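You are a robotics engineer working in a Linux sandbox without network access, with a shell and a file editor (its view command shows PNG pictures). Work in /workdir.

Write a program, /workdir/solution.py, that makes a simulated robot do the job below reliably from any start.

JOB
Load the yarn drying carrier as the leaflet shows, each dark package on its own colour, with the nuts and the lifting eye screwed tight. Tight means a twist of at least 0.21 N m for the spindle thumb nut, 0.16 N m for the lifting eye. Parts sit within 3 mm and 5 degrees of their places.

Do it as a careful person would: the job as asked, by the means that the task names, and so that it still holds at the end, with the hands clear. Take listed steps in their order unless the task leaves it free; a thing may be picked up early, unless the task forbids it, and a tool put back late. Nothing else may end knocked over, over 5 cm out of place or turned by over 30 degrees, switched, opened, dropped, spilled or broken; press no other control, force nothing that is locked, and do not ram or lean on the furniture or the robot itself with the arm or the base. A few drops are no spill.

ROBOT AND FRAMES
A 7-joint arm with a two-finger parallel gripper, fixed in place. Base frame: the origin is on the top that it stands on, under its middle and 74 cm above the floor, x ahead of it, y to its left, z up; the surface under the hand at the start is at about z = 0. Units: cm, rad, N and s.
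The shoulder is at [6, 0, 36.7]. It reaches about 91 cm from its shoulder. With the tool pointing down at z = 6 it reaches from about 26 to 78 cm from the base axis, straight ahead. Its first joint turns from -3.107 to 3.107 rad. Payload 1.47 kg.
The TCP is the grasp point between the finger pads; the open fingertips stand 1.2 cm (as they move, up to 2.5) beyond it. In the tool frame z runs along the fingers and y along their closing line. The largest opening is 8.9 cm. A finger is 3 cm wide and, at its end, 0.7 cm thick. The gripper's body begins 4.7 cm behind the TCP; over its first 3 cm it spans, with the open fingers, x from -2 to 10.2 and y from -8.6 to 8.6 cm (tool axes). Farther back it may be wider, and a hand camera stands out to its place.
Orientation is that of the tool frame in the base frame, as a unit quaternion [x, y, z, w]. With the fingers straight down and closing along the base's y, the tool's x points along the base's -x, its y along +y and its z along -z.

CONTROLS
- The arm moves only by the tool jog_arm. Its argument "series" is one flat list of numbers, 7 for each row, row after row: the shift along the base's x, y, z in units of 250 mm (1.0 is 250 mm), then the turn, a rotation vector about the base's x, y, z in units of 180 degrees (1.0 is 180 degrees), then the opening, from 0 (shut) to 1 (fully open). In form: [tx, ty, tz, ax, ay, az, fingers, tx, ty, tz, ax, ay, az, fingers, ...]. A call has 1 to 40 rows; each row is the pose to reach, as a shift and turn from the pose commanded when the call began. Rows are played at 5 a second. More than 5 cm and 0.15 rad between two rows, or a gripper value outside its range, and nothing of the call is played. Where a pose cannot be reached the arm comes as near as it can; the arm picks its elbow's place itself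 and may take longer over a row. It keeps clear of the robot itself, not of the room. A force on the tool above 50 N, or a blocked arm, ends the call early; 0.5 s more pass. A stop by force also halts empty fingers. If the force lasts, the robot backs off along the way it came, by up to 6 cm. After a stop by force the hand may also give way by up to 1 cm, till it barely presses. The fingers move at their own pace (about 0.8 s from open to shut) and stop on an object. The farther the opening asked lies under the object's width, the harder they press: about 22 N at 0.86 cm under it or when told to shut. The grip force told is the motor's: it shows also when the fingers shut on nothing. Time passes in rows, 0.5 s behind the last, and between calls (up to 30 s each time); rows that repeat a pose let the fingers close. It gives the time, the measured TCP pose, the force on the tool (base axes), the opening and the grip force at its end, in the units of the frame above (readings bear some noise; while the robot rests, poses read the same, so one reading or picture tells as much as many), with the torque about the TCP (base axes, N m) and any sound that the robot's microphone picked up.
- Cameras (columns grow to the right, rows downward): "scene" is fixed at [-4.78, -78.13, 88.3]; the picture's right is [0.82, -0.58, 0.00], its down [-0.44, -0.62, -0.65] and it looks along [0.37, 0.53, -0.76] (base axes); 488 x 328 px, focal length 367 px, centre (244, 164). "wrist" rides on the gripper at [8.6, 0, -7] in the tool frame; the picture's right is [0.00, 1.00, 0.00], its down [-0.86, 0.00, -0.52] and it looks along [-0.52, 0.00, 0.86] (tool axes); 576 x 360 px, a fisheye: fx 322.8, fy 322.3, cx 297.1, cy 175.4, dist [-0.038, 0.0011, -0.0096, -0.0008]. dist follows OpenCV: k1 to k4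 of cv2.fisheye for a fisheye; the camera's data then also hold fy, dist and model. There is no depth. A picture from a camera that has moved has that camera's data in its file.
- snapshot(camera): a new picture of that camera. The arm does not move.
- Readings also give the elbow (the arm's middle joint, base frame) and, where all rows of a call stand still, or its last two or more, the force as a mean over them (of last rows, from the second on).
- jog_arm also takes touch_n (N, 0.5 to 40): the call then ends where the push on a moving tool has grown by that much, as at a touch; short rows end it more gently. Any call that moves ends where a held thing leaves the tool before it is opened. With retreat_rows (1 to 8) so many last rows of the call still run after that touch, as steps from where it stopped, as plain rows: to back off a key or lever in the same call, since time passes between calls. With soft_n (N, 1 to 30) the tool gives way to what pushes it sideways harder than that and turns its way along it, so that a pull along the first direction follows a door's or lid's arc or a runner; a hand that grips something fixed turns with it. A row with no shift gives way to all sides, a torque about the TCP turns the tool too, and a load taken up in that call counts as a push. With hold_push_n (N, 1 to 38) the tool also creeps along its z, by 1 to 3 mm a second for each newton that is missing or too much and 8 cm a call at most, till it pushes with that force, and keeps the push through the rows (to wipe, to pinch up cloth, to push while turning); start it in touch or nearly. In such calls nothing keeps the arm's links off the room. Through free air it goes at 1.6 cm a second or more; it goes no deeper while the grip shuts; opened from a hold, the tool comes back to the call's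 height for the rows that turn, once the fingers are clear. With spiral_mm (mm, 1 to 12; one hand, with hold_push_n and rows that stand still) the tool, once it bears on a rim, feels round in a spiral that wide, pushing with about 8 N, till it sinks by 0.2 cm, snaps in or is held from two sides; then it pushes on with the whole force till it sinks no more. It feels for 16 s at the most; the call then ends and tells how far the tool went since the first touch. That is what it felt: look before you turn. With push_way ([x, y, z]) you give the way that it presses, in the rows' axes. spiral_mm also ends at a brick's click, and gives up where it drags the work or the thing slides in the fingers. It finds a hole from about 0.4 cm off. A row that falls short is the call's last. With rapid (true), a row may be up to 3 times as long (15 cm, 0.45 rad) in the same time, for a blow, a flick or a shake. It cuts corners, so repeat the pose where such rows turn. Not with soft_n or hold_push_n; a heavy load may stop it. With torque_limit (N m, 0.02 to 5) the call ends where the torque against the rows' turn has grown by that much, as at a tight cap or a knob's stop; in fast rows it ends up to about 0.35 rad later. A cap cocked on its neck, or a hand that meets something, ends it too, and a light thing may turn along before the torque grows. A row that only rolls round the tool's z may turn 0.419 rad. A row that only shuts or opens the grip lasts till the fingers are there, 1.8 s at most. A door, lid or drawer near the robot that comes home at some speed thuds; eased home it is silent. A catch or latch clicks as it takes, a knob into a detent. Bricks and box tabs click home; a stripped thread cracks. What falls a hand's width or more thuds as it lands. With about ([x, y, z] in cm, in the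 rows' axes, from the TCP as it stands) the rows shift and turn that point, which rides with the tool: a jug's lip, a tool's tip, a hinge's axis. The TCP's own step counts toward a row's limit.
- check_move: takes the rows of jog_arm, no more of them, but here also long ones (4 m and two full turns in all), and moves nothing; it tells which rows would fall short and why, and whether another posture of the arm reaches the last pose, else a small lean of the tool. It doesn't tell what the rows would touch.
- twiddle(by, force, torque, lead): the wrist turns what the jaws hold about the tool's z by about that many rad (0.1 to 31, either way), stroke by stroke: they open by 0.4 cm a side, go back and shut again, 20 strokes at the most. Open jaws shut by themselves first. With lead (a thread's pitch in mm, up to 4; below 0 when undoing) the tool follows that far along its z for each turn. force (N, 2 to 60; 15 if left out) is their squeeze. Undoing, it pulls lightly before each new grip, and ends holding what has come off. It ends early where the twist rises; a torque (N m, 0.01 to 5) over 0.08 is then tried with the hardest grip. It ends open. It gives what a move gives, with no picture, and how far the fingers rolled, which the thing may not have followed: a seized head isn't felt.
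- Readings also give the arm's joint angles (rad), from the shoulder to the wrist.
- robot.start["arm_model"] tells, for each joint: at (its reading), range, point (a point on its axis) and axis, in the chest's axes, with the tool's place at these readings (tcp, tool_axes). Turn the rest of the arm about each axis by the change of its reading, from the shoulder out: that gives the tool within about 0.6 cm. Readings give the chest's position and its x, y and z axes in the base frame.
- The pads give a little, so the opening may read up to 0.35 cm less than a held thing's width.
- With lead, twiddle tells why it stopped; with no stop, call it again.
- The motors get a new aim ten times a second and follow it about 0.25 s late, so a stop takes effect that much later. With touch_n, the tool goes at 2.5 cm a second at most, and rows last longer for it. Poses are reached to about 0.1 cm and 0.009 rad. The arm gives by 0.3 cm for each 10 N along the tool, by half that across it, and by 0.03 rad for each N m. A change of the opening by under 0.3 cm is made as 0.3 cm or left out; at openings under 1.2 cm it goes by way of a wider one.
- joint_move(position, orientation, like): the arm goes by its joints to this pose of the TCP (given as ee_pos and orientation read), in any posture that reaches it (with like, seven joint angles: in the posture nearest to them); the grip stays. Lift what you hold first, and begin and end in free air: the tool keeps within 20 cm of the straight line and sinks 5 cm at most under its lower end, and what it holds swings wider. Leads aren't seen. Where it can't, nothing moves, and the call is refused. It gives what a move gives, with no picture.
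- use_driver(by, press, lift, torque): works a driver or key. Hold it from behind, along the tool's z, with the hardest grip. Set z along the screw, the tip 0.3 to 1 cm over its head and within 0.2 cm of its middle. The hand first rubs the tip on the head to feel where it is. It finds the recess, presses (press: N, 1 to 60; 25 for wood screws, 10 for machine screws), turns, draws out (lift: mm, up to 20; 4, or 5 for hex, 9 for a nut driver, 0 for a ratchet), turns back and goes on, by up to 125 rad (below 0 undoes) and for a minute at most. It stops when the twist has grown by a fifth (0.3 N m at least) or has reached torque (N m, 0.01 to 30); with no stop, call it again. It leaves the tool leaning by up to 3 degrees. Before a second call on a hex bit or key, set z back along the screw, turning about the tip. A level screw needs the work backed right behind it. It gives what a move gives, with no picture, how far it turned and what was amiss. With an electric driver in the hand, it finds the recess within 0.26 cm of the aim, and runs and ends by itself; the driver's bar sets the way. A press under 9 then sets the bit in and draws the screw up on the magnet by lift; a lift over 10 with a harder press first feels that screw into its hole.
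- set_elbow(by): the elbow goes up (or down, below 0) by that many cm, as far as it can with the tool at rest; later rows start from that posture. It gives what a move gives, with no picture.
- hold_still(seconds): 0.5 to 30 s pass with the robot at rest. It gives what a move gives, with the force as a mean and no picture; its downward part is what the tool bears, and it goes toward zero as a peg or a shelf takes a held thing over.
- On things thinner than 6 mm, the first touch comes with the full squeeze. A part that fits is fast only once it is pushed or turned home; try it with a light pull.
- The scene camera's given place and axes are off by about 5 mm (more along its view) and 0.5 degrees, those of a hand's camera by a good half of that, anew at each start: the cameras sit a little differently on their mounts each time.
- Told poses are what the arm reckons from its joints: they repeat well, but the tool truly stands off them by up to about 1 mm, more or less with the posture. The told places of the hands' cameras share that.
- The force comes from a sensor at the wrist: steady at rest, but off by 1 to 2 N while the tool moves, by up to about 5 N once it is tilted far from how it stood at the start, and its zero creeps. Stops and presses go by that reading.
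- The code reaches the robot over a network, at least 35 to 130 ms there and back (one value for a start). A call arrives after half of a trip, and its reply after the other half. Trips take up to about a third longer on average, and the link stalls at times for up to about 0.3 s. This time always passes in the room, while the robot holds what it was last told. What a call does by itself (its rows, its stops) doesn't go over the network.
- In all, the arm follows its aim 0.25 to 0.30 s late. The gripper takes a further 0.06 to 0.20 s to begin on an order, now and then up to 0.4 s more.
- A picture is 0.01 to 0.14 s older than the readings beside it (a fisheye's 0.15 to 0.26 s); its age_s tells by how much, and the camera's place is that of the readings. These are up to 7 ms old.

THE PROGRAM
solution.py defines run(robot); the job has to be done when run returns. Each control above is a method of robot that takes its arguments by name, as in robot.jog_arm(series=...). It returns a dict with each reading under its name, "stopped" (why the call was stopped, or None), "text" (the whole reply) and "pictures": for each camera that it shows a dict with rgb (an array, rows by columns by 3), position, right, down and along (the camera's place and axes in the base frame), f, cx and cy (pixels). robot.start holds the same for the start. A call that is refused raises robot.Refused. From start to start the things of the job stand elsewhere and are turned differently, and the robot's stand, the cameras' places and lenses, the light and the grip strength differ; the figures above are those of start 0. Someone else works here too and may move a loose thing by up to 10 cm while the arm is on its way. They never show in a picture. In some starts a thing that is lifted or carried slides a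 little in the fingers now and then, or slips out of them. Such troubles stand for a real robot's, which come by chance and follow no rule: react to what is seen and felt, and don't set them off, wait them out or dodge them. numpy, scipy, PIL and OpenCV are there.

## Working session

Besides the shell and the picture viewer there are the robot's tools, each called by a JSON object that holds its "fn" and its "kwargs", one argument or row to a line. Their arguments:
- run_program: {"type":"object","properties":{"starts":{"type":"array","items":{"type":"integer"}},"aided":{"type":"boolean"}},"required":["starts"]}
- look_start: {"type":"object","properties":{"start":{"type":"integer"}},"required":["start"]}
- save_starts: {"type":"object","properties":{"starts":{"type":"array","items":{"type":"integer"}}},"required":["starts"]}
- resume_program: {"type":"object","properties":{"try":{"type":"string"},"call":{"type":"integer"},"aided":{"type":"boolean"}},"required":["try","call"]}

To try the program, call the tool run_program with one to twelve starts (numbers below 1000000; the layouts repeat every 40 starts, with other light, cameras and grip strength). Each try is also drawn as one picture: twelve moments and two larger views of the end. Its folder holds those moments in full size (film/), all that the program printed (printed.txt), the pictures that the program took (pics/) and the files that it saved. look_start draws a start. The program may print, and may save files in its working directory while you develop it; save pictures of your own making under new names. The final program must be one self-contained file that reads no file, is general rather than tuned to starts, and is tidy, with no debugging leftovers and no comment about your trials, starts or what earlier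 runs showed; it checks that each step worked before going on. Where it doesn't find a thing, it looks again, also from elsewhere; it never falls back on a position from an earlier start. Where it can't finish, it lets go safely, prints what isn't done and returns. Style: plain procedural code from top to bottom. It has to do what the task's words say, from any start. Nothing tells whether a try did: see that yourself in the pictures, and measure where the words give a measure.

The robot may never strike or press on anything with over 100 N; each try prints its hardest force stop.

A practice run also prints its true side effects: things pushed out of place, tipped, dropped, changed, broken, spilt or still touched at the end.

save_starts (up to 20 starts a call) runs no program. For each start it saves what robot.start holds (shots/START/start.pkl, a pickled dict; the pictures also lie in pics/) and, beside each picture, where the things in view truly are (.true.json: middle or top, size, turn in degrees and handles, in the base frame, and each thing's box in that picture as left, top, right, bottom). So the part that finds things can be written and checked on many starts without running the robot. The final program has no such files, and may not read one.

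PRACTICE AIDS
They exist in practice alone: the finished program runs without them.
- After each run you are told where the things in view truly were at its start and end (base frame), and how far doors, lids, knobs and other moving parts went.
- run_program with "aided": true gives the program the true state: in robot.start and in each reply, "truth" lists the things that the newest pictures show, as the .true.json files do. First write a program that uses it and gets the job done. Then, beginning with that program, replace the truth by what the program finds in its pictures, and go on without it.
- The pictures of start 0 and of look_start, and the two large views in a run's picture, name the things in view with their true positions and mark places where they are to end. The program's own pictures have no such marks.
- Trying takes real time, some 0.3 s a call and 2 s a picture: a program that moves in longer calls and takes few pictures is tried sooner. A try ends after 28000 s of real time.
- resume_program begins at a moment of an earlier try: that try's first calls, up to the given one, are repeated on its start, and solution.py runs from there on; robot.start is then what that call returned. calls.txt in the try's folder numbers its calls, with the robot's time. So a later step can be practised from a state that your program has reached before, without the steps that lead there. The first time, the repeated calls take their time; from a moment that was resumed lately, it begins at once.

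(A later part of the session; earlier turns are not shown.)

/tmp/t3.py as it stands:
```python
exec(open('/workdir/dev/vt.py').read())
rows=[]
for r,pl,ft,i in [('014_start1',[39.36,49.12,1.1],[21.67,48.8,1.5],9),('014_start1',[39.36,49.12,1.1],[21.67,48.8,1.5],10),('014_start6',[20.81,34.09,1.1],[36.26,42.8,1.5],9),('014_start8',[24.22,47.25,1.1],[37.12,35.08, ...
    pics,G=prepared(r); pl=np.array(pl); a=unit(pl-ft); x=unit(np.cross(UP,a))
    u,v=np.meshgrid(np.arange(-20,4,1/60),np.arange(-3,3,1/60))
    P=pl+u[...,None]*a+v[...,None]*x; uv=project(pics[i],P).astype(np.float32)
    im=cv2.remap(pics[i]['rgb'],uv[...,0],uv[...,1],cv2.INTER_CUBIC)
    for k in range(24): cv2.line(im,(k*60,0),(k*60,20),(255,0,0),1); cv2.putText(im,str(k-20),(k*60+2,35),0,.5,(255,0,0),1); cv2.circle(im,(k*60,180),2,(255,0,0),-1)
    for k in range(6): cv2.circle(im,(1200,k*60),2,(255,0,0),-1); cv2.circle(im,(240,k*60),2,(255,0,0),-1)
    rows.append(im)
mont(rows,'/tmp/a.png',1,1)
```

```bash
cd /workdir; cat dev/k5.py dev/k6.py
```

```text
# ---------------------------------------------------------------- taking and putting down

HELD = {}  # the part in the fingers, with its place and axes in the tool frame
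LEANS = np.array([0, 0.2, -0.2, 0.4, -0.4, 0.6, -0.6, 0.8, -0.8])
CLEAR = 1.3  # how much wider than a part the fingers open


def load_balls():
    return balls_of(HELD) if HELD else ()


def held_pose():
    return NOW["place"] + NOW["turn"] @ HELD["place"], NOW["turn"] @ HELD["turn"]


def still_holding():
    return bool(HELD) and abs(NOW["width"] - HELD["width"]) < 0.4


def travel_height(part):
    return 44.0 if part.get("kind") == "eye" else 34.0


def rise(robot):
    """Go straight up out of the things on the table, and on to the nearest gate."""
    height = max(travel_height(HELD), NOW["place"][2])
    clear = np.array([*NOW["place"][:2], min(NOW["place"][2] + height - 26, height)])
    return jog(robot, [(clear, NOW["turn"]), (gate(clear, height), NOW["turn"])])


def go_to_gate(robot, ways, posts):
    """Travel to the gate of the first of the ways that the arm can follow to its end."""
    for way in ways[:1] + ways[4:40:8]:
        if travel(robot, way["high"], posts, load_balls()) and in_reach(robot, [(way[key], way["turn"]) for key in ("over", "place")]):
            return way
        if HELD and not still_holding():
            break
    return None


def settle(robot, place, turn):
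    """Move to a pose, and once more if the arm stops short of it."""
    reached = jog(robot, [(place, turn)], stride=2.0)
    if reached and length((NOW["place"] - place)[:2]) > 0.05:
        reached = jog(robot, [(place, turn)])
    return reached


def feel_to(robot, goal, force, stride=0.4):
    """Move the TCP to a place by touch; a stop with nothing pushing on the tool is passed over."""
    turn, before = NOW["turn"], NOW["force"]
    for extra in (0, 1.5, 3):
        if jog(robot, [(goal, turn)], stride=stride, touch_n=force + extra):
            return True
        if (before - NOW["force"]) @ unit(goal - NOW["place"]) > 0.6 * force or (HELD and not still_holding()):
            break
    return False


def level(axis):
    """The least turn that takes the upright to an axis."""
    return Rotation.align_vectors([axis], [UP])[0].as_matrix()


def heading(vector):
    return np.arctan2(vector[..., 1], vector[..., 0])


def clutter(pic, points, turns, width):
    """For each grip, how much lies where the fingertips would come down beside a low part."""
    prints = np.array([[x, side * (width / 2 + y), 0] for x in np.linspace(-1.7, 1.7, 12) for y in np.linspace(0.45, 1.6, 6) for side in (1, -1)])
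    return busy(pic, points[:, None] + prints @ rz(heading(turns[:, :, 1]) + np.pi / 2).transpose(0, 2, 1)).mean(1)


def grips(part):
    """The tool poses that take a part, a cost for each, and the width that the fingers shut on."""
    kind, axis = part["kind"], part["turn"][:, 2]
    width = {"eye": 1.1}.get(kind, 2 * SHAPES[kind]["radius"])
    if not standing(part):
        # From the side, slanted toward the top end, so that the hand is still above it once the part is upright.
        heights, slants = ([9.8, 8.5, 11, 7.2, 12.2], [0.5, 0.35, 0.65, 0.2, 0.8, 0]) if kind == "eye" else ([3.4], [0.8, 0.7, 0.9])
        rank, side, order = (g.ravel() for g in np.meshgrid(range(len(heights)), [1, -1], range(len(slants))))
        slant, points = np.take(slants, order), part["place"] + np.take(heights, rank)[:, None] * axis
        turns = rz(heading(axis)) @ ry(np.arccos(axis[2])) @ pointing_down((side + 1) * np.pi / 2, side * (np.pi / 2 - slant))
        inside = np.stack([-side * np.minimum(2 * slant, 1), 0 * side, finger_reach(width) - (0.65 - 0.5 * np.sin(slant)) / np.cos(slant)], -1)
        places = points - np.einsum("nij,nj->ni", turns, inside if kind == "eye" else 0 * inside + [0, 0, 0.6])
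        return places, turns, 0.3 * (rank + order) + 12 * clutter(part["pics"][0], points, turns, width) * (kind == "eye"), width
    if kind == "eye":
        yaw, lean = (g.ravel() for g in np.meshgrid(heading(part["turn"][:, 0]) + np.array([0, np.pi]), LEANS[:5]))
        turns = pointing_down(yaw, lean)
        return middle(part) - 1.2 * turns[:, :, 2], turns, 8 * abs(lean), width
    yaw, lean = (g.ravel() for g in np.meshgrid(YAWS, LEANS))
    turns, height = part["turn"] @ pointing_down(yaw, lean), {"package": 4.3, "nut": 1.15}.get(kind, 0.6)
    bite = np.clip((height - 0.2 - 1.5 * abs(np.sin(lean))) / np.cos(lean), -0.2, 1.0)
    places = part["place"] + height * axis - (finger_reach(width) - bite)[:, None] * turns[:, :, 2]
    costs = 6 * abs(lean) + 8 * abs(turns[:, 2, 1])
    if kind != "package" and part["pics"]:
        costs += 12 * clutter(part["pics"][0], np.tile(middle(part), (len(yaw), 1)), turns, width)
    return places, turns, costs, width


def recheck(pic, part):
    """Fit a part anew to a fresh picture; tells whether it is still there."""
    shape, pic = SHAPES[part["kind"]], masked(pic, stack_balls())
    if part["kind"] == "eye":
        ring = middle(part) + 1.61 * RING @ part["turn"].T
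        return in_sight(pic, ring).mean() < 0.6 or share(pic, ring, "yellow") > 0.5
    if in_sight(pic, around(middle(part), shape["radius"])).mean() < 0.8:
        return True
    edges, lean = shifted(shape["edges"], -shape["middle"] * UP), 0.15 * (part["kind"] != "nut")
    fits = [fit([pic], edges, middle(part), part["turn"], [0.5, 0.5, 0.03, give, give, 0], (6, 3, 2, 1.2)) for give in (0, lean)]
    centre, turn, quality = fits[int(fits[1][2] > fits[0][2] + 0.12)]
    if quality < 0.42 or recognise(pic, part["kind"], centre + shape["middle"] * turn[:, 2]) != part["name"]:
        return False
    part.update(place=centre - shape["middle"] * turn[:, 2], turn=level(turn[:, 2]))
    return True


def reach_down(robot, goal, turn):
    """Come down on a grip, the last bit by touch; tells whether nothing was in the way."""
    if not jog(robot, [(goal + 5.0 * UP, turn), (goal + 3.0 * UP, turn)], stride=2.5):
        return False
    return feel_to(robot, goal, 5) or (NOW["place"][2] < goal[2] + 0.35 and jog(robot, [(NOW["place"] + 0.2 * UP, turn)]))


def shut_on(robot, part, width):
    """Shut the fingers; if they hold something of that width, the part becomes the held one."""
    set_fingers(robot, 0.0)
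    if abs(NOW["width"] + 0.15 - width) > 0.45:
        return False
    PARTS[:] = [other for other in PARTS if other is not part]
    centre, turn = NOW["turn"].T @ (middle(part) - NOW["place"]) * [1, 0, 1], NOW["turn"].T @ part["turn"]
    turn = Rotation.align_vectors([turn[:, 2] * [1, 0, 1]], [turn[:, 2]])[0].as_matrix() @ turn
    HELD.update(part, width=NOW["width"], turn=turn, place=centre - SHAPES[part["kind"]]["middle"] * turn[:, 2])
    return True


def take(robot, part):
    """Take a part and lift it; tells whether it is in the fingers."""
    is_eye, shunned = part["kind"] == "eye", 0.0
    for _ in range(3):
        (places, turns, costs, width), posts = grips(part), obstacles(but_part=part)
        opening = width + CLEAR + 1.2 * (is_eye and standing(part))
        load = [[0, 0, z, 1.5] for z in range(4, 20, 3)] if is_eye and standing(part) else [[0, 0, 2.6, width / 2]]
        way = go_to_gate(robot, approaches(NOW["q"], places, turns, costs + shunned, opening, posts, load,
                                           rise=20 if is_eye and not standing(part) else 8, height=travel_height(part)), obstacles())
        if way is None:
            return False
        recheck(snap(robot), part)
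        if not (jog(robot, [(way["over"], way["turn"])], opening) and recheck(snap(robot), part)):
            return False
        place, turn = (some[way["index"]] for some in grips(part)[:2])
        if reach_down(robot, place, turn) and shut_on(robot, part, width):
            jog(robot, [(NOW["place"] + 3.0 * UP, turn)], stride=0.7)
            return still_holding() and jog(robot, [(way[key], way["turn"]) for key in ("over", "gate")]) and still_holding()
        set_fingers(robot, opening)
        jog(robot, [(way[key], way["turn"]) for key in ("over", "gate")])
        shunned += 4 * (turns[:, :, 1] @ turn[:, 1]) ** 8 * (length(places - place) < (1.6 if is_eye else 9))
    return False


def holding_upright(spot):
    """The tool pose nearest to the present one that holds the part upright with its foot at a spot."""
    turn = level(held_pose()[1][:, 2]).T @ NOW["turn"]
    return spot - turn @ HELD["place"], turn


def put_down(robot):
    """Stand the held part on a free spot and draw the hand back; tells whether it was let go there."""
    opening, spots = HELD["width"] + CLEAR + 1.5 * (HELD["kind"] == "eye"), list(SPOTS)
    while spots and still_holding():
        turns, posts = np.tile(rz(YAWS) @ HELD["turn"].T, (len(spots), 1, 1)), obstacles()
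        places, costs = np.repeat(spots, len(YAWS), 0) - turns @ HELD["place"], 0.4 * np.repeat(range(len(spots)), len(YAWS))
        way = go_to_gate(robot, approaches(NOW["q"], places, turns, costs, opening, posts, load_balls(), height=travel_height(HELD)), posts)
        if way is None:
            return False
        spot, pic = spots.pop(way["index"] // len(YAWS)), masked(snap(robot), placed(load_balls(), NOW["place"], NOW["turn"]))
        area = np.array([around(spot, radius) for radius in (0.7, 1.4, 2.1, 2.8)])
        if (in_sight(pic, area) & ~plain(pic, area)).mean() > 0.15:
            continue
        if jog(robot, [(way["over"], way["turn"]), (way["place"] + 2.0 * UP, way["turn"])], stride=2.5):
            if not feel_to(robot, way["place"] - 1.2 * UP, 3, 0.2) and still_holding():
                PARTS.append(dict(kind=HELD["kind"], name=HELD["name"], place=held_pose()[0], turn=np.eye(3), pics=[]))
                SPOTS[:] = [other for other in SPOTS if other is not spot]
                HELD.clear()
                set_fingers(robot, opening)
                jog(robot, [(NOW["place"] - 7 * NOW["turn"][:, 2], NOW["turn"])], stride=2.0)
                jog(robot, [(np.array([*NOW["place"][:2], 34.0]), NOW["turn"])])
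                return True
        jog(robot, [(way[key], way["turn"]) for key in ("over", "gate")])
    return False


# ---------------------------------------------------------------- loading

def from_tool(pic):
    """The picture with its camera given in the tool frame. The fingers hide nothing that lies between them."""
    axes = {key: pic[key] @ NOW["turn"] for key in ("right", "down", "along")}
    return dict(pic, **axes, position=(pic["position"] - NOW["place"]) @ NOW["turn"], hiders=np.zeros((0, 4)))


def measure_eye(pics):
    """See how the eye hangs in the fingers now: its ring first, then its foot, which shows best over several pictures."""
    ring, _, quality = fit(pics[-1:], RING_EDGES, middle(HELD), HELD["turn"], [0.3, 0.15, 0.3, 0, 0, 0], (12, 8, 5, 3, 2))
    ahead, aside = (g.ravel() for g in np.meshgrid(np.arange(-0.3, 0.3, 0.004), np.arange(-0.04, 0.04, 0.004)))
    turns = Rotation.from_rotvec(np.stack([aside, ahead, 0 * ahead], -1)).as_matrix() @ HELD["turn"]
    score = np.mean([edge_share(pic, ROD_EDGES, ring, turns) for pic in pics[-3:]], 0) - 0.4 * np.minimum(np.hypot(ahead, aside), 0.1)
    HELD.update(place=ring - RING_Z * turns[score.argmax(), :, 2], turn=turns[score.argmax()])
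    return quality > 0.3


def measure_held(pic):
    """See how a round part sits in the fingers now."""
    shape, axis = SHAPES[HELD["kind"]], HELD["turn"][:, 2]
    angle, pivot = np.arctan2(axis[0], axis[2]), shape["height"] - (1.5 if HELD["kind"] == "package" else 0.6)
    grip, edges = HELD["place"] + pivot * axis, shifted(shape["edges"], -pivot * UP)
    fits = [fit([pic], edges, grip + [0, 0, slid], ry(angle + swung), [0.3, 0.2, 0.3, 0, give, 0], (8, 5, 3, 1.5))
            for slid, swung, give in [(0, 0, 0)] + [(slid, swung, 0.1) for slid in (0, 0.5, 1) for swung in (0, 0.25, -0.25)]]
    moved = max(fits[1:], key=lambda f: f[2])
    place, turn, quality = moved if moved[2] > fits[0][2] + 0.08 else fits[0]
    if quality > 0.35:
        HELD.update(place=place - pivot * turn[:, 2], turn=turn)
    return quality > 0.35


def aim(pic, index):
    """Fit the carrier to a close picture, then the top of one spindle; gives that spindle's place or None."""
    pic = masked(masked(pic, stack_balls()), placed(load_balls(), NOW["place"], NOW["turn"]) if HELD else ())
    place, turn, quality = fit_carrier([pic], CARRIER["place"], CARRIER["turn"])
    if quality < 0.4:
        return None
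    CARRIER.update(place=place, turn=turn)
    if index == 3:
        return place
    return fit([pic], spindle_edges(index), spindle(index), np.eye(3), [0.1, 0.1, 0, 0, 0, 0], (3, 2, 1.5))[0]


def hover(robot, index, foot):
    """Bring the held part upright over a spindle's tip, by sight; tells whether it got there."""
    is_eye, turns, pics = index == 3, rz(YAWS) @ HELD["turn"].T, []
    behind_stack = 1 + np.cos(3 * (heading(turns[:, :, 0]) - heading(CARRIER["turn"][:, 0])))
    ways = approaches(NOW["q"], spindle(index, foot) - turns @ HELD["place"], turns, 3 * is_eye * behind_stack,
                      5.6 if is_eye else HELD["width"] + CLEAR, obstacles(but_spindle=index),
                      rise=TIPS[0] + 2 - foot, back=0 if is_eye else 3.5, height=travel_height(HELD))
    way = go_to_gate(robot, ways, obstacles())
    if way is None or not jog(robot, [(way["over"], way["turn"])]):
        return False
    for _ in range(5):
        pic = snap(robot)
        pics.append(from_tool(pic))
        target = aim(pic, index) if still_holding() and (measure_eye(pics) if is_eye else measure_held(pics[-1])) else None
        if target is None:
            return False
        place, turn = held_pose()
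        if turn[2, 2] > np.cos(0.05) and place[2] < TIPS[index] + 4:
            return settle(robot, *holding_upright(target + (TIPS[index] + 0.7) * UP))
        jog(robot, [holding_upright(np.array([*(target if is_eye else place)[:2], max(TIPS[index] + 2.5, place[2] - 7)]))], stride=2.5)
    return False


def shows_seated(pic, index, name):
    """Whether a picture shows the newest part of a stack down in its place."""
    kind, foot = STACKS[index][-1], spindle(index, stack_top(STACKS[index][:-1]))
    if kind == "eye":
        place, turn, quality = fit([pic], SHAPES[kind]["edges"], foot, rz(heading(NOW["turn"][:, 0])), [0.15, 0.15, 0.3, 0, 0, 0.2], (6, 4, 3, 2))
        return quality > 0.4 and abs(place[2] - foot[2]) < 0.7
    if kind != "nut":
        pic = masked(pic, [[*spindle(index, z), 0.8] for z in np.arange(stack_top(STACKS[index]) + 1.5, TIPS[index], 0.8)])
    place, _, quality = fit([pic], SHAPES[kind]["edges"], foot, np.eye(3), [0.15, 0.15, 0.3, 0, 0, 0], (5, 3, 2, 1.5))
    return quality > 0.4 and abs(place[2] - foot[2]) < 0.45 and recognise(pic, kind, place + SHAPES[kind]["height"] * UP) == name


def seated(robot, index, name):
    """Draw the hand up and look whether the newest part is in its place, if need be from two more sides."""
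    turn, up = NOW["turn"], np.array([*NOW["place"][:2], max(NOW["place"][2] + 5, 23)])
    jog(robot, [(up, turn), (up + UP - 3.5 * unit(turn[:, 0] * [1, 1, 0]), turn)])
    good = shows_seated(snap(robot), index, name)
    rise(robot)
    for side in (1, -1):
        if not good and view(robot, spindle(index), side, obstacles()):
            pic = snap(robot)
            good = aim(pic, index) is not None and shows_seated(pic, index, name)
    return good


def slip_on(robot, index):
    """Slide the held part down a spindle as far as the hand can follow, and let go; tells whether it is in its place."""
    kind, name, lowest = HELD["kind"], HELD["name"], TIPS[index] - 4.3
    foot = max(stack_top(STACKS[index]) + 0.15, lowest + HELD["place"] @ HELD["turn"][:, 2])
    if not hover(robot, index, foot):
        return False
    goal = np.array([*NOW["place"][:2], max(NOW["place"][2] + foot - held_pose()[0][2], lowest)])
    if not feel_to(robot, goal, 7, 0.5) and still_holding() and held_pose()[0][2] > max(foot + 0.4, 15.8):
        note(robot.jog_arm(series=[0.0] * 35, hold_push_n=5, spiral_mm=4, push_way=[0, 0, -1]))
        feel_to(robot, np.array([*NOW["place"][:2], goal[2]]), 10, 0.5)
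        if still_holding() and held_pose()[0][2] > max(foot + 0.4, 16.6):
            return False
    set_fingers(robot, HELD["width"] + CLEAR)
    HELD.clear()
    STACKS[index].append(kind)
    if seated(robot, index, name):
        return True
    STACKS[index].pop()
    return False


# ---------------------------------------------------------------- screwing

PITCH = 0.125
# The opening that clears a part as the hand goes back, its width, the twist to end on, and the TCP's height once it is home.
SCREWS = {"nut": dict(opening=4.3, width=3.0, twist=0.32, grip=19.5), "eye": dict(opening=5.6, width=0.95, twist=0.26, grip=22.2)}


def roll_room(way, posts, width):
    """How far the hand can roll about the upright from here; way is 1 for tightening and -1 for undoing."""
    q = NOW["q"][None]
    for angle in np.arange(0.15, 6, 0.15):
        q = follow(q, NOW["place"][None], (rz(-way * angle) @ NOW["turn"])[None])
        if joint_room(q)[0] < 0.2 or min(clearances(q, width, posts))[0] < 0.8:
            return angle - 0.15
    return 5.85


def roll(robot, angle, goal, step=0.4, **options):
    """Roll the hand clockwise from above while it moves to a goal; gives how far it rolled and whether it was stopped."""
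    before, turn, count = NOW["q"].copy(), NOW["turn"], int(abs(angle) / step) + 1
    rows = [[*s * (goal - NOW["place"]) / 25, 0, 0, -s * angle / np.pi, NOW["opening"] / 8.9] for s in np.arange(1, count + 1) / count]
    reply = note(robot.jog_arm(series=np.ravel(rows).tolist(), **options))
    rolled = -Rotation.from_matrix(NOW["turn"] @ turn.T).as_rotvec()[2]
    guess = NOW["q"][6] - before[6] if reply["stopped"] else angle
    return guess + wrap(rolled - guess), bool(reply["stopped"])


def run_down(robot, index, goal):
    """Screw a part down stroke by stroke and tighten it; tells whether it twice withstood the full twist."""
    kind, posts = STACKS[index][-1], obstacles(but_spindle=index)
    screw, turned, home, proofs = SCREWS[kind], 0.0, False, 0
    while turned < 70:
        back = roll_room(-1, posts, screw["opening"])
        back = np.pi * (back >= np.pi) if kind == "eye" else back
        if back and (not home or roll_room(1, posts, screw["opening"]) < 1.0):
            set_fingers(robot, screw["opening"])
            roll(robot, -back, goal)
        set_fingers(robot, 0.0)
        stroke = min(roll_room(1, posts, screw["opening"]), 1.0 if home else 5.85)
        if abs(NOW["width"] - screw["width"]) > 0.45 or stroke < 0.1:
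            return False
        sunk = np.array([*goal[:2], max(goal[2] - stroke * PITCH / (2 * np.pi), min(goal[2], screw["grip"]))])
        rolled, stopped = roll(robot, stroke, sunk, 0.05 if home else 0.25 if turned > 22 else 0.4, torque_limit=screw["twist"] if home else 0.14)
        goal, turned = goal + (sunk - goal) * rolled / stroke, turned + max(rolled, 0.3)
        proofs = proofs + 1 if home and stopped else 0
        if proofs == 2:
            return True
        home = stopped or (home and stroke < 1.0)
    return False


def screw_on(robot, index):
    """Set the held nut or eye on its thread and screw it tight; tells whether it is tight in its place."""
    kind = HELD["kind"]
    if not hover(robot, index, stack_top(STACKS[index])):
        return False
    feel_to(robot, NOW["place"] - 1.2 * UP, 3, 0.2)
    note(robot.jog_arm(series=[0.0] * 35, hold_push_n=5, spiral_mm=3, push_way=[0, 0, -1]))
    if not still_holding() or held_pose()[0][2] > TIPS[index] - 0.25:
        return False
    part = dict(HELD, place=held_pose()[0], turn=rz(heading(NOW["turn"][:, 0])), pics=[])
    places, turns = (some[:2 if kind == "eye" else len(YAWS)] for some in grips(part)[:2])
    HELD.clear()
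    STACKS[index].append(kind)
    set_fingers(robot, SCREWS[kind]["opening"])
    if NOW["turn"][2, 2] > -np.cos(0.03):
        rise(robot)
        ways = approaches(NOW["q"], places, turns, np.zeros(len(turns)), SCREWS[kind]["opening"], obstacles(but_spindle=index))
        way = go_to_gate(robot, ways, obstacles())
        if way is None or not (jog(robot, [(way["over"], way["turn"])]) and reach_down(robot, way["place"], way["turn"])):
            return False
    jog(robot, [(places[0], level(-NOW["turn"][:, 2]).T @ NOW["turn"])])
    tight = run_down(robot, index, places[0])
    set_fingers(robot, SCREWS[kind]["opening"])
    return seated(robot, index, kind) and tight


# ---------------------------------------------------------------- the job

def fetch(robot, part):
    """Take a part so that it can be loaded; one that lies is first stood up on a free spot."""
    if part["kind"] == "eye" and not inspect_eye(robot, part):
        return False
    if standing(part):
        return take(robot, part)
    if not (take(robot, part) and put_down(robot)):
        return False
    part = PARTS[-1]
    return (part["kind"] != "eye" or inspect_eye(robot, part)) and standing(part) and take(robot, part)


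def free_hand(robot):
    """Get the hand empty and up out of the way; tells whether it is empty."""
    if not still_holding():
        HELD.clear()
    rise(robot)
    if HELD and not put_down(robot) and still_holding():
        return False
    HELD.clear()
    set_fingers(robot, 8.9)
    return True


def do_step(robot, index, kind, name):
    """Load one part; after a setback the table is looked over anew and the step begins again."""
    count = len(STACKS[index])
    for attempt in range(5):
        parts = [part for part in PARTS if part["name"] == name]
        if parts and fetch(robot, parts[attempt % len(parts)]) and (screw_on if kind in SCREWS else slip_on)(robot, index):
            return True
        if not free_hand(robot) or len(STACKS[index]) > count or not survey(robot):
            break
    return False


def run(robot):
    note(robot.start)
    NOW["opening"] = 8.9
    rise(robot)
    if not survey(robot):
        print("Not done: the carrier was not found, so nothing is loaded.")
        return
    for number, step in enumerate(STEPS):
        if not do_step(robot, *step):
            print("Not done:", ", ".join(name for _, _, name in STEPS[number:]))
            return
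    print("The carrier is loaded and tight.")
```

```bash
cd /workdir; cat dev/dbg.py dev/vt.py dev/e4.py dev/t3.py dev/truth.py build.sh; ls runs | tail -40; ls
```

```text
import pickle,time
np.set_printoptions(precision=2,suppress=True,linewidth=250)
LOG=[]; _F=open('trace.txt','w'); _D=[0]; _T=[0.0]
def _s(x,n=150):
    if isinstance(x,dict): return '{%s %s}'%(x.get('name',''),_s(x.get('place','')))
    if isinstance(x,tuple): return '('+', '.join(_s(y) for y in x)+')'
    if isinstance(x,np.ndarray) and x.shape==(3,3): return 'z'+str(x[:,2])
    if isinstance(x,(float,np.floating)): return '%.2f'%x
    if isinstance(x,list) and x and isinstance(x[0],dict): return '[%d]'%len(x)
    return str(x)[:n].replace('\n','')
def P(*a): print(' '*_D[0],*a,file=_F,flush=True)
def _trace(name):
    f=globals()[name]
    def g(*a,**k):
        args=' '.join(_s(x,30) for x in a if isinstance(x,(int,str,float,dict)))
        big=name in _BIG
        if big: P('>',name,args,'t=%.0f'%_T[0]); _D[0]+=1
        try: r=f(*a,**k)
        finally:
            if big: _D[0]-=1
        P('<',name,'' if big else args,'=',_s(r)); return r
    globals()[name]=g
_BIG=[n for n in 'do_step survey take slip_on screw_on run_down hover seated put_down inspect_eye free_hand'.split() if n in globals()]
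for n in _BIG+[n for n in 'recheck measure_held measure_eye aim find_carrier reach_down shut_on eye_in shows_seated roll'.split() if n in globals()]: _trace(n)
_snap=snap
def snap(robot):
    p=_snap(robot); p['i']=len(LOG)
    LOG.append(dict(pic=p,p=NOW['place'],R=NOW['turn'],w=NOW['width'],held={k:v for k,v in HELD.items() if k!='pics'},stacks=[list(s) for s in STACKS],carrier=dict(CARRIER),cam=dict(CAMERA),parts=[dict(x,pics=[q['i'] for q in x['pics']]) for x in PARTS],spots=list(SPOTS),t=_T[0],truth=_TR[0]))
    P('snap',len(LOG)-1,NOW['place']); return p
_fit=fit; _LASTFIT=[None]
def fit(*a,**k):
    r=_fit(*a,**k); _LASTFIT[0]=r
    import sys
    who=sys._getframe(1).f_code.co_name
    if who in ('recheck','shows_seated','fit_carrier_','measure_eye'): P('  fit',who,_s(r))
    return r
_mh=measure_held
def measure_held(pic):
    b=(HELD['place'].copy(),HELD['turn'][:,2].copy()); r=_mh(pic); P('  held',b[0],b[1],'->',HELD['place'],HELD['turn'][:,2]); return r
_me=measure_eye
def measure_eye(pics):
    b=(HELD['place'].copy(),HELD['turn'][:,2].copy()); r=_me(pics); P('  held',b[0],b[1],'->',HELD['place'],HELD['turn'][:,2]); return r
_sv=survey
def survey(robot):
    r=_sv(robot); P('  found',CARRIER.get('place'),'missing',missing(),'spots',[s[:2].round() for s in SPOTS],[(p['name'],p['place'].round(1)) for p in PARTS]); return r
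_gg=go_to_gate
def go_to_gate(robot,ways,posts):
    w=_gg(robot,ways,posts)
    P('way',len(ways),'None' if w is None else 'rank %d cost %.1f z%s x%s q%s'%([i for i,x in enumerate(ways) if x is w][0],w['cost'],w['turn'][:,2],w['turn'][:,0],w['q'])); return w
_TR=[None]
class _R:
    def __init__(s,r): s.r=r; s.start=r.start; s.Refused=r.Refused; s.n=0
    def __getattr__(s,name):
        def call(**k):
            try: r=getattr(s.r,name)(**k)
            except s.r.Refused as e: P('REFUSED',name,NOW['q'],np.array(k.get('like',0)),str(e)[:60]); raise
            s.n+=1
            _T[0]=r.get('t',_T[0])
            if r.get('truth'): _TR[0]=r['truth']
            o={a:b for a,b in k.items() if a not in('series','position','orientation','like','seconds','camera')}
            if name=='check_move':
                if 'fall short' in r['text']: P('#%d'%s.n,name,r['text'][:200])
            elif name not in('snapshot','hold_still') and (o or r.get('stopped') or r.get('heard') or _VERB[0]):
                ex={a:b for a,b in r.items() if a in('heard','fingers rolled','strokes','the tool went since the first touch') or a.startswith('stopped in')}
                P('#%d'%s.n,name,o or '','p',np.array(r['ee_pos']),'w',r['width'],'F',r['wrist_force'],'T',r['wrist_torque'],'STOP '+str(r['stopped'])[:110] if r.get('stopped') else '',_s(str(ex),200) if ex else '', r['text'][r['text'].find('the twist'):][:70] if name=='twiddle' else '')
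            return r
        return call
_VERB=[False]
_run=run
def run(robot):
    try: _run(_R(robot))
    finally:
        pickle.dump(LOG,open('log.pkl','wb')); print('stacks',[len(s) for s in STACKS],'t %.0f cpu %.0f'%(_T[0],time.process_time()))
import sys,pickle,time; sys.path.insert(0,'/workdir/dev')
for f in ('k0','k1','k2','k2b','k3','k4','k5','k6'): exec(open(f'/workdir/dev/{f}.py').read())
from truth import *
from mont import mont
np.set_printoptions(precision=2,suppress=True,linewidth=200)
def load(run):
    L=pickle.load(open(f'/workdir/runs/{run}/log.pkl','rb')); out=[]
    for l in L:
        if l.get('cam','wrist')!='wrist': out.append(None); continue
        R=l['R'] if 'R' in l else Rotation.from_quat(l['q']).as_matrix()
        b=finger_balls(l.get('w',7)); 
        out.append(dict(l['pic'],place=l['p'],turn=R,truth=l.get('truth'),hiders=np.column_stack([l['p']+b[:,:3]@R.T,b[:,3]+0.2])))
    return out
def white(pics):
    px=np.concatenate([p['rgb'][::4,::4].reshape(-1,3) for p in pics if p]).astype(float)
    s=np.ptp(px,axis=1)/px.max(1).clip(1); b=px.mean(1)
    CAMERA['white']=np.median(px[(s<.25)&(b>np.percentile(b,55))],0)
KIND=lambda t:'package' if 'yarn' in t['name'] else 'spacer' if 'spacer' in t['name'] else 'plate' if 'plate' in t['name'] else 'nut' if 'nut' in t['name'] else 'eye' if 'eye' in t['name'] else 'carrier'
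def tparts(T):
    out=[]
    for t in T:
        k=KIND(t)
        if k=='carrier':
            for nm,a in zip(DARK,np.radians(t['yaw']+np.array([-90,30,150]))): out.append(dict(kind='seat',name=nm,place=np.array([t['centre'][0]+6.5*np.cos(a),t['centre'][1]+6.5*np.sin(a),2.7]),tilt=0))
        elif k!='eye': out.append(dict(kind=k,name=t['name'].split()[0] if k=='package' else k,place=np.array([*t['centre'][:2],t['foot_top_z'][0]]),tilt=t['tilt']))
    return out
def overlay(pic,model,place,turn,half=None,K=4):
    P,_,f=edge_points(pic,model,place,turn); uv=project(pic,P); ok=f&in_sight(pic,P)
    c=uv.mean(0); half=half or int(abs(uv-c).max()*1.25)+4; K=200/half
    M=np.array([[K,0,200-K*c[0]],[0,K,200-K*c[1]]]); im=cv2.warpAffine(pic['rgb'],M,(400,400),flags=cv2.INTER_CUBIC)
    for p in uv[ok]: cv2.circle(im,tuple(int(round(x*4)) for x in (p-c)*K+200),5,(255,0,255),-1,cv2.LINE_AA,2)
    return im
import os
def prepared(run):
    pics=load(run); white(pics); f=f'/workdir/runs/{run}/cal.pkl'
    if not os.path.exists(f):
        CAMERA['mount']=np.zeros(6)
        F=[s for p in pics for k in SHAPES if k!='eye' for s in sightings(p,k,2.7 if k=='seat' else .4)]
        G=grouped(F); calibrate(G)
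        for s in F: s['pic']=[i for i,p in enumerate(pics) if p is s['pic']][0]
        pickle.dump((CAMERA['mount'],G),open(f,'wb'))
    CAMERA['mount'],G=pickle.load(open(f,'rb'))
    for g in G:
        for s in g: s['pic']=pics[s['pic']]
    return pics,G
SURV=[f'014_start{n}' for n in [1,2,3,4,6,7,8,9,10,11,14,23]]
def logof(run): return pickle.load(open(f'/workdir/runs/{run}/log.pkl','rb'))
def restore(l):
    NOW.update(place=l['p'],turn=l['R'],width=l['w']); HELD.clear(); HELD.update(l['held']); CAMERA.update(l['cam']); CARRIER.clear(); CARRIER.update(l['carrier'])
    for a,b in zip(STACKS,l['stacks']): a[:]=b
    PARTS[:]=[dict(p) for p in l['parts']]
    return l['pic']

def tcar(): 
    t=[t for t in _TR[0] if 'carrier' in t['name']]; return (t[0]['centre'][:2],t[0]['yaw']) if t else None
def tnear(word):
    return [(t['centre'],t['tilt']) for t in _TR[0] if word in t['name']]
def show(tag,r):
    note(r); z=NOW['turn'][:,2]
    P('@',tag,'t %.1f'%r['t'],'p',NOW['place'],'lean',z[:2]*57.3,'yaw %.2f'%heading(NOW['turn'][:,0]),'F',r['wrist_force'],'T',r['wrist_torque'],'w',r['width'],'q',NOW['q'],str(r['stopped'])[:60])
def run(robot):
    note(robot.start); NOW['opening']=8.9; rise(robot); survey(robot)
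    c=CARRIER['place']
    if length(c[:2]-[27.4,23.7])<1.5:
        for n in range(12):
            name='plate' if n%4!=3 else 'spacer'
            ps=[p for p in PARTS if p['name']==name]
            if not ps: survey(robot); continue
            part=ps[0]; home=part['place'].copy()
            ok=take(robot,part); P('@ take',name,ok,NOW['width'])
            if ok:
                p0,R=NOW['place'].copy(),NOW['turn'].copy()
                low=np.array([*p0[:2],12.0]); hi=np.array([*p0[:2],30.0])
                for k in range(3): jog(robot,[(low,R),(hi,R)]); P('@ shake',still_holding(),NOW['width'])
                if still_holding(): pic=snap(robot); measure_held(from_tool(pic))
                SPOTS[:]=[home]+SPOTS
                if still_holding() and put_down(robot): continue
            HELD.clear(); free_hand(robot); survey(robot)
        return
    take(robot,[p for p in PARTS if p['name']=='spacer'][0])
    hover(robot,0,11.6); p0,R=NOW['place'].copy(),NOW['turn'].copy()
    for off,opt in [((0,0),dict(soft_n=1,touch_n=7)),((.25,0),dict(soft_n=1,touch_n=7)),((0,.25),dict(soft_n=1,touch_n=7)),((-.25,0),dict(soft_n=2)),((0,-.25),dict(soft_n=2)),((.25,0),dict(hold_push_n=4,spiral_mm=4,push_way=[0,0,-1])),((0,.25),dict(hold_push_n=4,spiral_mm=4,push_way=[0,0,-1],soft_n=1))]:
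        if not still_holding(): break
        a=p0+R@[*off,0]; jog(robot,[(a,R)]); P('@@',off,opt,'from',NOW['place'])
        try:
            if 'hold_push_n' in opt:
                jog(robot,[(a-1.8*UP,R)],stride=.5,touch_n=3); show('spiral',robot.jog_arm(series=[0.]*35,**opt))
            else:
                for k in range(2):
                    show('down',robot.jog_arm(series=rows_through([(np.array([*NOW['place'][:2],14.5]),NOW['turn'])],0,.4),**opt))
                    if NOW['place'][2]<14.8: break
        except robot.Refused as e: P('@ refused',e)
        show('still',robot.hold_still(seconds=.5))
        jog(robot,[(np.array([*NOW['place'][:2],p0[2]+1]),NOW['turn'])],stride=.5); jog(robot,[(p0+UP,R)]); measure_held(from_tool(snap(robot))); P('@ carrier',tcar(),tnear('spacer'))
    free_hand(robot)
    for index in range(3):
        ps=sorted((p for p in PARTS if p['name']=='nut'),key=lambda p:-length(p['place']))
        if not (ps and take(robot,ps[0]) and hover(robot,index,17.0)): free_hand(robot); continue
        jog(robot,[(NOW['place']-1.2*UP,NOW['turn'])],stride=.2,touch_n=3)
        show('spiral',robot.jog_arm(series=[0.]*35,hold_push_n=5,spiral_mm=3,push_way=[0,0,-1])); HELD.clear()
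        P('@@ nut',index,tcar())
        if index!=1:
            for k in range(4):
                r=robot.twiddle(by=15,lead=1.25,torque=.3,**({'force':6} if index==2 else {})); show('tw',r); P('@',r['fingers rolled'],r['strokes'],r['text'][:260])
                if 'rose to' in r['text']: break
        else:
            for k in range(6):
                g=NOW['place'].copy(); set_fingers(robot,4.3); roll(robot,-2.4,g); set_fingers(robot,0); show('shut',robot.hold_still(seconds=.5))
                rows=[[0,0,0,0,0,-s*.3/np.pi,0] for s in range(1,9)]
                show('roll',robot.jog_arm(series=np.ravel(rows).tolist(),**({'soft_n':2} if k%2==0 else {})))
        set_fingers(robot,4.4); rise(robot); snap(robot); P('@ carrier',tcar(),tnear('nut'))
from vt import *
import sys
res=[]
for n in LAY:
    T=truth(n); c=[t for t in T if KIND(t)=='carrier'][0]
    CARRIER.update(place=np.array([*c['centre'][:2],0.]),turn=rz(np.radians(c['yaw']-90)))
    PARTS[:]=[dict(p,turn=np.eye(3),pics=[]) for p in tparts(T) if p['kind']!='seat']
    for s in STACKS: s.clear()
    q=np.array([0,-.3,0,2.2,0,1.4,0.]); o=[]
    for index,kind,name in STEPS[:-1]:
        ps=[p for p in PARTS if p['name']==name]
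        if ps:
            part=ps[0]; places,turns,costs,width=grips(part)
            w=approaches(q,places,turns,costs,width+CLEAR,obstacles(but_part=part),[[0,0,2.6,width/2]])
            fl=lambda w:(w['high'][5]<.15)|(abs(w['high'][4])>1.6)
            if not w: o.append(f'NO {name} {part["place"][:2]}')
            else:
                w=w[0]; q=w['high']; ln=np.arccos(-w['turn'][2,2].clip(-1,1)); res.append((fl(w),ln,w['cost']))
                if fl(w) or ln>.3: o.append(f'{"F " if fl(w) else ""}{name[:2]}{part["place"][:2].round().astype(int)} l{ln:.1f} c{w["cost"]:.0f}')
                NOW.update(place=w['place'],turn=w['turn']); HELD.update(part,turn=w['turn'].T,place=w['turn'].T@(part['place']-w['place']),width=width)
                PARTS[:]=[p for p in PARTS if p is not part]
                foot=max(stack_top(STACKS[index])+.15,14+HELD['place']@HELD['turn'][:,2]); tu=rz(YAWS)@HELD['turn'].T
                w=approaches(q,spindle(index,foot)-tu@HELD['place'],tu,np.zeros(24),width+CLEAR,obstacles(but_spindle=index),rise=20.3-foot,back=3.5)
                if not w: o.append(f'NOPUT {name}{index}')
                else:
                    q=w[0]['high']
                    if fl(w[0]): o.append(f'Fput {name[:2]}{index}')
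                HELD.clear()
        STACKS[index].append(kind)
    if o: print(n,*o,sep='; ')
res=np.array(res,float); print(len(res),'flipped',res[:,0].sum(),'lean>0',(res[:,1]>.1).sum())
import json,pickle,numpy as np
def truth(n):
    T={}
    for cam in ('scene','wrist'):
        for t in json.load(open(f'/workdir/shots/{n}/pics/000_{cam}.true.json'))['things']:
            T[(t['name'],tuple(t['centre']))]=t
    return list(T.values())
LAY=[n for n in range(40) if n!=5]
#!/bin/sh
cd /workdir/dev; cat k0.py k1.py k2.py k2b.py k3.py k4.py k5.py k6.py "$@" > ../solution.py; python3 -m py_compile ../solution.py && wc -l ../solution.py
013_start0
013_start12
013_start15
013_start23
013_start7
013_start9
014_start1
014_start10
014_start11
014_start14
014_start2
014_start23
014_start3
014_start4
014_start6
014_start7
014_start8
014_start9
015_start11
015_start2
015_start4
016_start10
016_start2
016_start4
016_start8
017_start10
017_start11
017_start14
017_start2
018_start0
018_start10
018_start12
018_start15
018_start3
018_start41
018_start48
018_start54
019_start15
019_start3
019_start48
__pycache__
build.sh
dev
pics
runs
shots
solution.py
start0
```

```bash
cd /workdir; grep '^ *@' runs/019_start3/trace.txt | cut -c1-330 | tail -42; head -c 1500 runs/019_start3/printed.txt
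```

```text
 @ carrier ([25.4, 19.8], -85.0) [([19.0, 19.1, 20.6], 2), ([38.9, -7.2, 1.1], 0), ([26.0, -27.5, 0.6], 0)]
 @@ (0.25, 0) {'hold_push_n': 4, 'spiral_mm': 4, 'push_way': [0, 0, -1]} from [18.78 19.33 21.47]
 @ spiral t 181.3 p [18.85 19.26 13.65] lean [-0.21  0.14] yaw 2.88 F [-0.4, 0.0, -0.8] T [0.0, -0.06, 0.01] w 4.68 q [ 1.01 -0.39 -0.04  3.08 -0.03  0.45 -1.88] stopped in row 5: the force on the tool passed its limit at 
 @ still t 182.3 p [18.86 19.28 13.66] lean [-0.08  0.24] yaw 2.88 F [-0.1, -0.3, -0.7] T [0.04, -0.01, 0.01] w 4.68 q [ 1.01 -0.39 -0.04  3.08 -0.03  0.45 -1.88] None
 @ carrier ([25.4, 19.8], -85.0) [([19.0, 19.2, 20.6], 2), ([38.9, -7.2, 1.1], 0), ([26.0, -27.5, 0.6], 0)]
 @@ (0, 0.25) {'hold_push_n': 4, 'spiral_mm': 4, 'push_way': [0, 0, -1], 'soft_n': 1} from [19.07 19.6  21.46]
 @ spiral t 200.4 p [18.91 19.29 13.64] lean [ 0.15 -0.6 ] yaw 2.88 F [-0.3, 1.4, 1.4] T [-0.06, -0.05, 0.01] w 4.68 q [ 1.01 -0.38 -0.04  3.08 -0.05  0.46 -1.86] None
 @ still t 201.5 p [18.91 19.28 13.64] lean [ 0.14 -0.71] yaw 2.88 F [-0.6, 1.2, 4.0] T [-0.03, -0.06, -0.01] w 4.68 q [ 1.01 -0.38 -0.04  3.08 -0.05  0.46 -1.86] None
 @ carrier ([25.4, 19.8], -85.0) [([19.0, 19.2, 20.6], 2), ([38.9, -7.2, 1.1], 0), ([26.0, -27.5, 0.6], 0)]
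 @ spiral t 278.9 p [18.77 18.92 20.29] lean [-0.06  0.22] yaw -2.61 F [-1.1, -0.6, 4.5] T [0.03, -0.02, 0.0] w 3.12 q [ 1.87 -1.15 -1.01  2.95 -0.95  1.26 -1.98] None
 @@ nut 0 ([25.2, 19.6], -83.0)
 @ tw t 331.6 p [18.75 18.77 19.99] lean [-0.73  0.04] yaw 1.23 F [-0.1, -0.4, -0.2] T [0.07, -0.01, 0.0] w 4.72 q [ 1.   -0.71 -0.04  3.03 -0.02  0.83 -0.25] None
 @ 14.992 6 t: 331.6
 @ tw t 384.8 p [18.76 18.96 19.7 ] lean [-0.54  0.23] yaw -1.21 F [-0.3, 0.2, 0.0] T [-0.03, -0.05, 0.01] w 4.72 q [ 0.46 -0.8   0.64  3.    0.58  0.92  1.76] None
 @ 14.992 6 t: 384.8
 @ tw t 441.2 p [18.76 18.87 19.49] lean [-0.83 -0.03] yaw 0.63 F [0.0, -0.1, -0.1] T [0.02, -0.01, 0.0] w 4.48 q [ 0.75 -0.7   0.27  3.03  0.26  0.82  0.15] the twist at the wrist rose to the torque asked for
 @ 8.587 6 t: 441.2
 @ carrier ([25.2, 19.6], -83.0) [([20.1, 1.5, 1.4], 0), ([20.0, -9.8, 1.4], 0), ([18.8, 18.8, 17.8], 0)]
 @ spiral t 484.1 p [29.63 14.53 20.65] lean [-11.24  -2.85] yaw 0.26 F [0.1, 2.1, 0.2] T [0.03, -0.04, 0.0] w 3.0 q [ 0.15 -0.33  0.37  2.7   0.2   0.96  0.1 ] stopped in row 5: it sank and bears again, or is held from t
 @@ nut 1 ([25.2, 19.6], -83.0)
 @ shut t 489.2 p [29.47 14.24 20.57] lean [ 9.95 -5.85] yaw 2.66 F [-3.5, -5.5, 1.7] T [-0.04, -0.05, 0.03] w 3.08 q [ 0.57 -0.56  0.09  2.95 -0.22  0.68 -1.84] None
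 @ roll t 491.4 p [28.76 14.25 20.52] lean [-11.58  -2.81] yaw 0.27 F [-3.0, 3.0, 0.1] T [0.21, 0.02, 0.04] w 3.08 q [ 0.18 -0.35  0.35  2.72  0.21  0.96  0.09] None
 @ shut t 496.8 p [29.08 14.37 20.8 ] lean [10.26 -5.57] yaw 2.66 F [1.7, 3.2, 0.0] T [0.06, -0.04, 0.02] w 3.12 q [ 0.6  -0.58  0.08  2.96 -0.23  0.69 -1.82] None
 @ roll t 499.0 p [29.13 14.25 20.74] lean [-11.03  -2.74] yaw 0.27 F [4.3, 1.1, 0.3] T [0.14, -0.1, 0.04] w 3.12 q [ 0.2  -0.35  0.33  2.72  0.2   0.96  0.1 ] None
 @ shut t 504.5 p [29.   14.29 20.88] lean [10.32 -5.32] yaw 2.66 F [0.3, 2.5, 1.8] T [0.09, -0.04, 0.0] w 3.12 q [ 0.61 -0.59  0.06  2.97 -0.24  0.7  -1.82] None
 @ roll t 506.6 p [29.2  14.26 20.84] lean [-10.92  -2.67] yaw 0.26 F [2.4, -1.9, 0.2] T [-0.04, -0.12, 0.05] w 3.12 q [ 0.21 -0.35  0.31  2.72  0.19  0.96  0.12] None
 @ shut t 511.7 p [29.2  14.22 20.82] lean [ 9.99 -5.73] yaw 2.66 F [-0.9, -2.5, 0.1] T [-0.02, 0.04, -0.03] w 3.12 q [ 0.62 -0.58  0.05  2.96 -0.25  0.7  -1.82] None
 @ roll t 513.9 p [29.1  14.22 20.75] lean [-11.41  -3.24] yaw 0.26 F [-3.2, -2.6, 0.3] T [-0.03, -0.01, 0.03] w 3.08 q [ 0.22 -0.34  0.3   2.71  0.18  0.97  0.12] None
 @ shut t 519.1 p [29.11 14.24 20.69] lean [10.13 -5.64] yaw 2.66 F [0.0, 0.7, -0.2] T [-0.04, -0.05, -0.03] w 3.0 q [ 0.63 -0.58  0.04  2.96 -0.26  0.69 -1.81] None
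 @ roll t 521.3 p [29.1  14.2  20.64] lean [-11.15  -2.61] yaw 0.26 F [1.1, 1.2, -0.1] T [0.01, -0.09, 0.01] w 3.0 q [ 0.24 -0.35  0.28  2.72  0.18  0.95  0.11] None
 @ shut t 527.1 p [29.08 14.25 20.58] lean [10.26 -5.56] yaw 2.66 F [-0.5, -0.4, -0.3] T [0.05, -0.1, 0.03] w 3.04 q [ 0.63 -0.58  0.03  2.96 -0.27  0.69 -1.8 ] None
 @ roll t 529.3 p [29.11 14.2  20.54] lean [-11.26  -2.75] yaw 0.26 F [0.2, 1.6, -0.2] T [-0.03, -0.01, 0.02] w 3.04 q [ 0.24 -0.34  0.28  2.72  0.18  0.95  0.12] None
 @ carrier ([25.3, 19.5], -84.0) [([20.1, 1.5, 1.4], 0), ([29.1, 14.2, 18.3], 0), ([18.8, 18.8, 17.8], 0)]
 @ spiral t 572.8 p [27.51 25.32 20.6 ] lean [11.57  3.04] yaw -2.90 F [0.7, 0.3, 0.4] T [0.0, 0.05, -0.03] w 3.0 q [ 0.56 -0.39  0.4   2.85  0.04  0.49 -2.47] stopped in row 5: it sank and bears again, or is held from t
 @@ nut 2 ([25.3, 19.5], -84.0)
 @ tw t 639.5 p [27.69 25.45 20.21] lean [11.02  2.46] yaw 2.34 F [0.0, 0.4, -0.4] T [-0.05, -0.01, -0.02] w 4.52 q [ 0.69 -0.34  0.24  2.83 -0.1   0.49 -1.34] None
 @ 7.295 9 t: 639.5
 @ tw t 692.8 p [27.75 25.37 19.81] lean [11.18  2.3 ] yaw -0.10 F [0.3, -0.3, -0.7] T [0.06, 0.01, 0.0] w 4.8 q [ 0.33 -0.39  0.65  2.83  0.2   0.48  0.9 ] None
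 @ 14.992 6 t: 692.8
 @ tw t 760.2 p [27.8  25.52 19.41] lean [11.25  2.5 ] yaw 1.43 F [0.2, -0.2, -0.6] T [0.03, 0.01, 0.0] w 4.56 q [ 0.62 -0.32  0.32  2.84 -0.08  0.45 -0.43] the twist at the wrist rose to the torque asked for
 @ 12.654 8 t: 760.2
 @ carrier ([25.3, 19.5], -85.0) [([28.0, 25.4, 17.8], 0), ([29.1, 14.2, 18.3], 0), ([18.9, 18.9, 17.8], 0)]
stacks [0, 0, 0, 0] t 764 cpu 50
```

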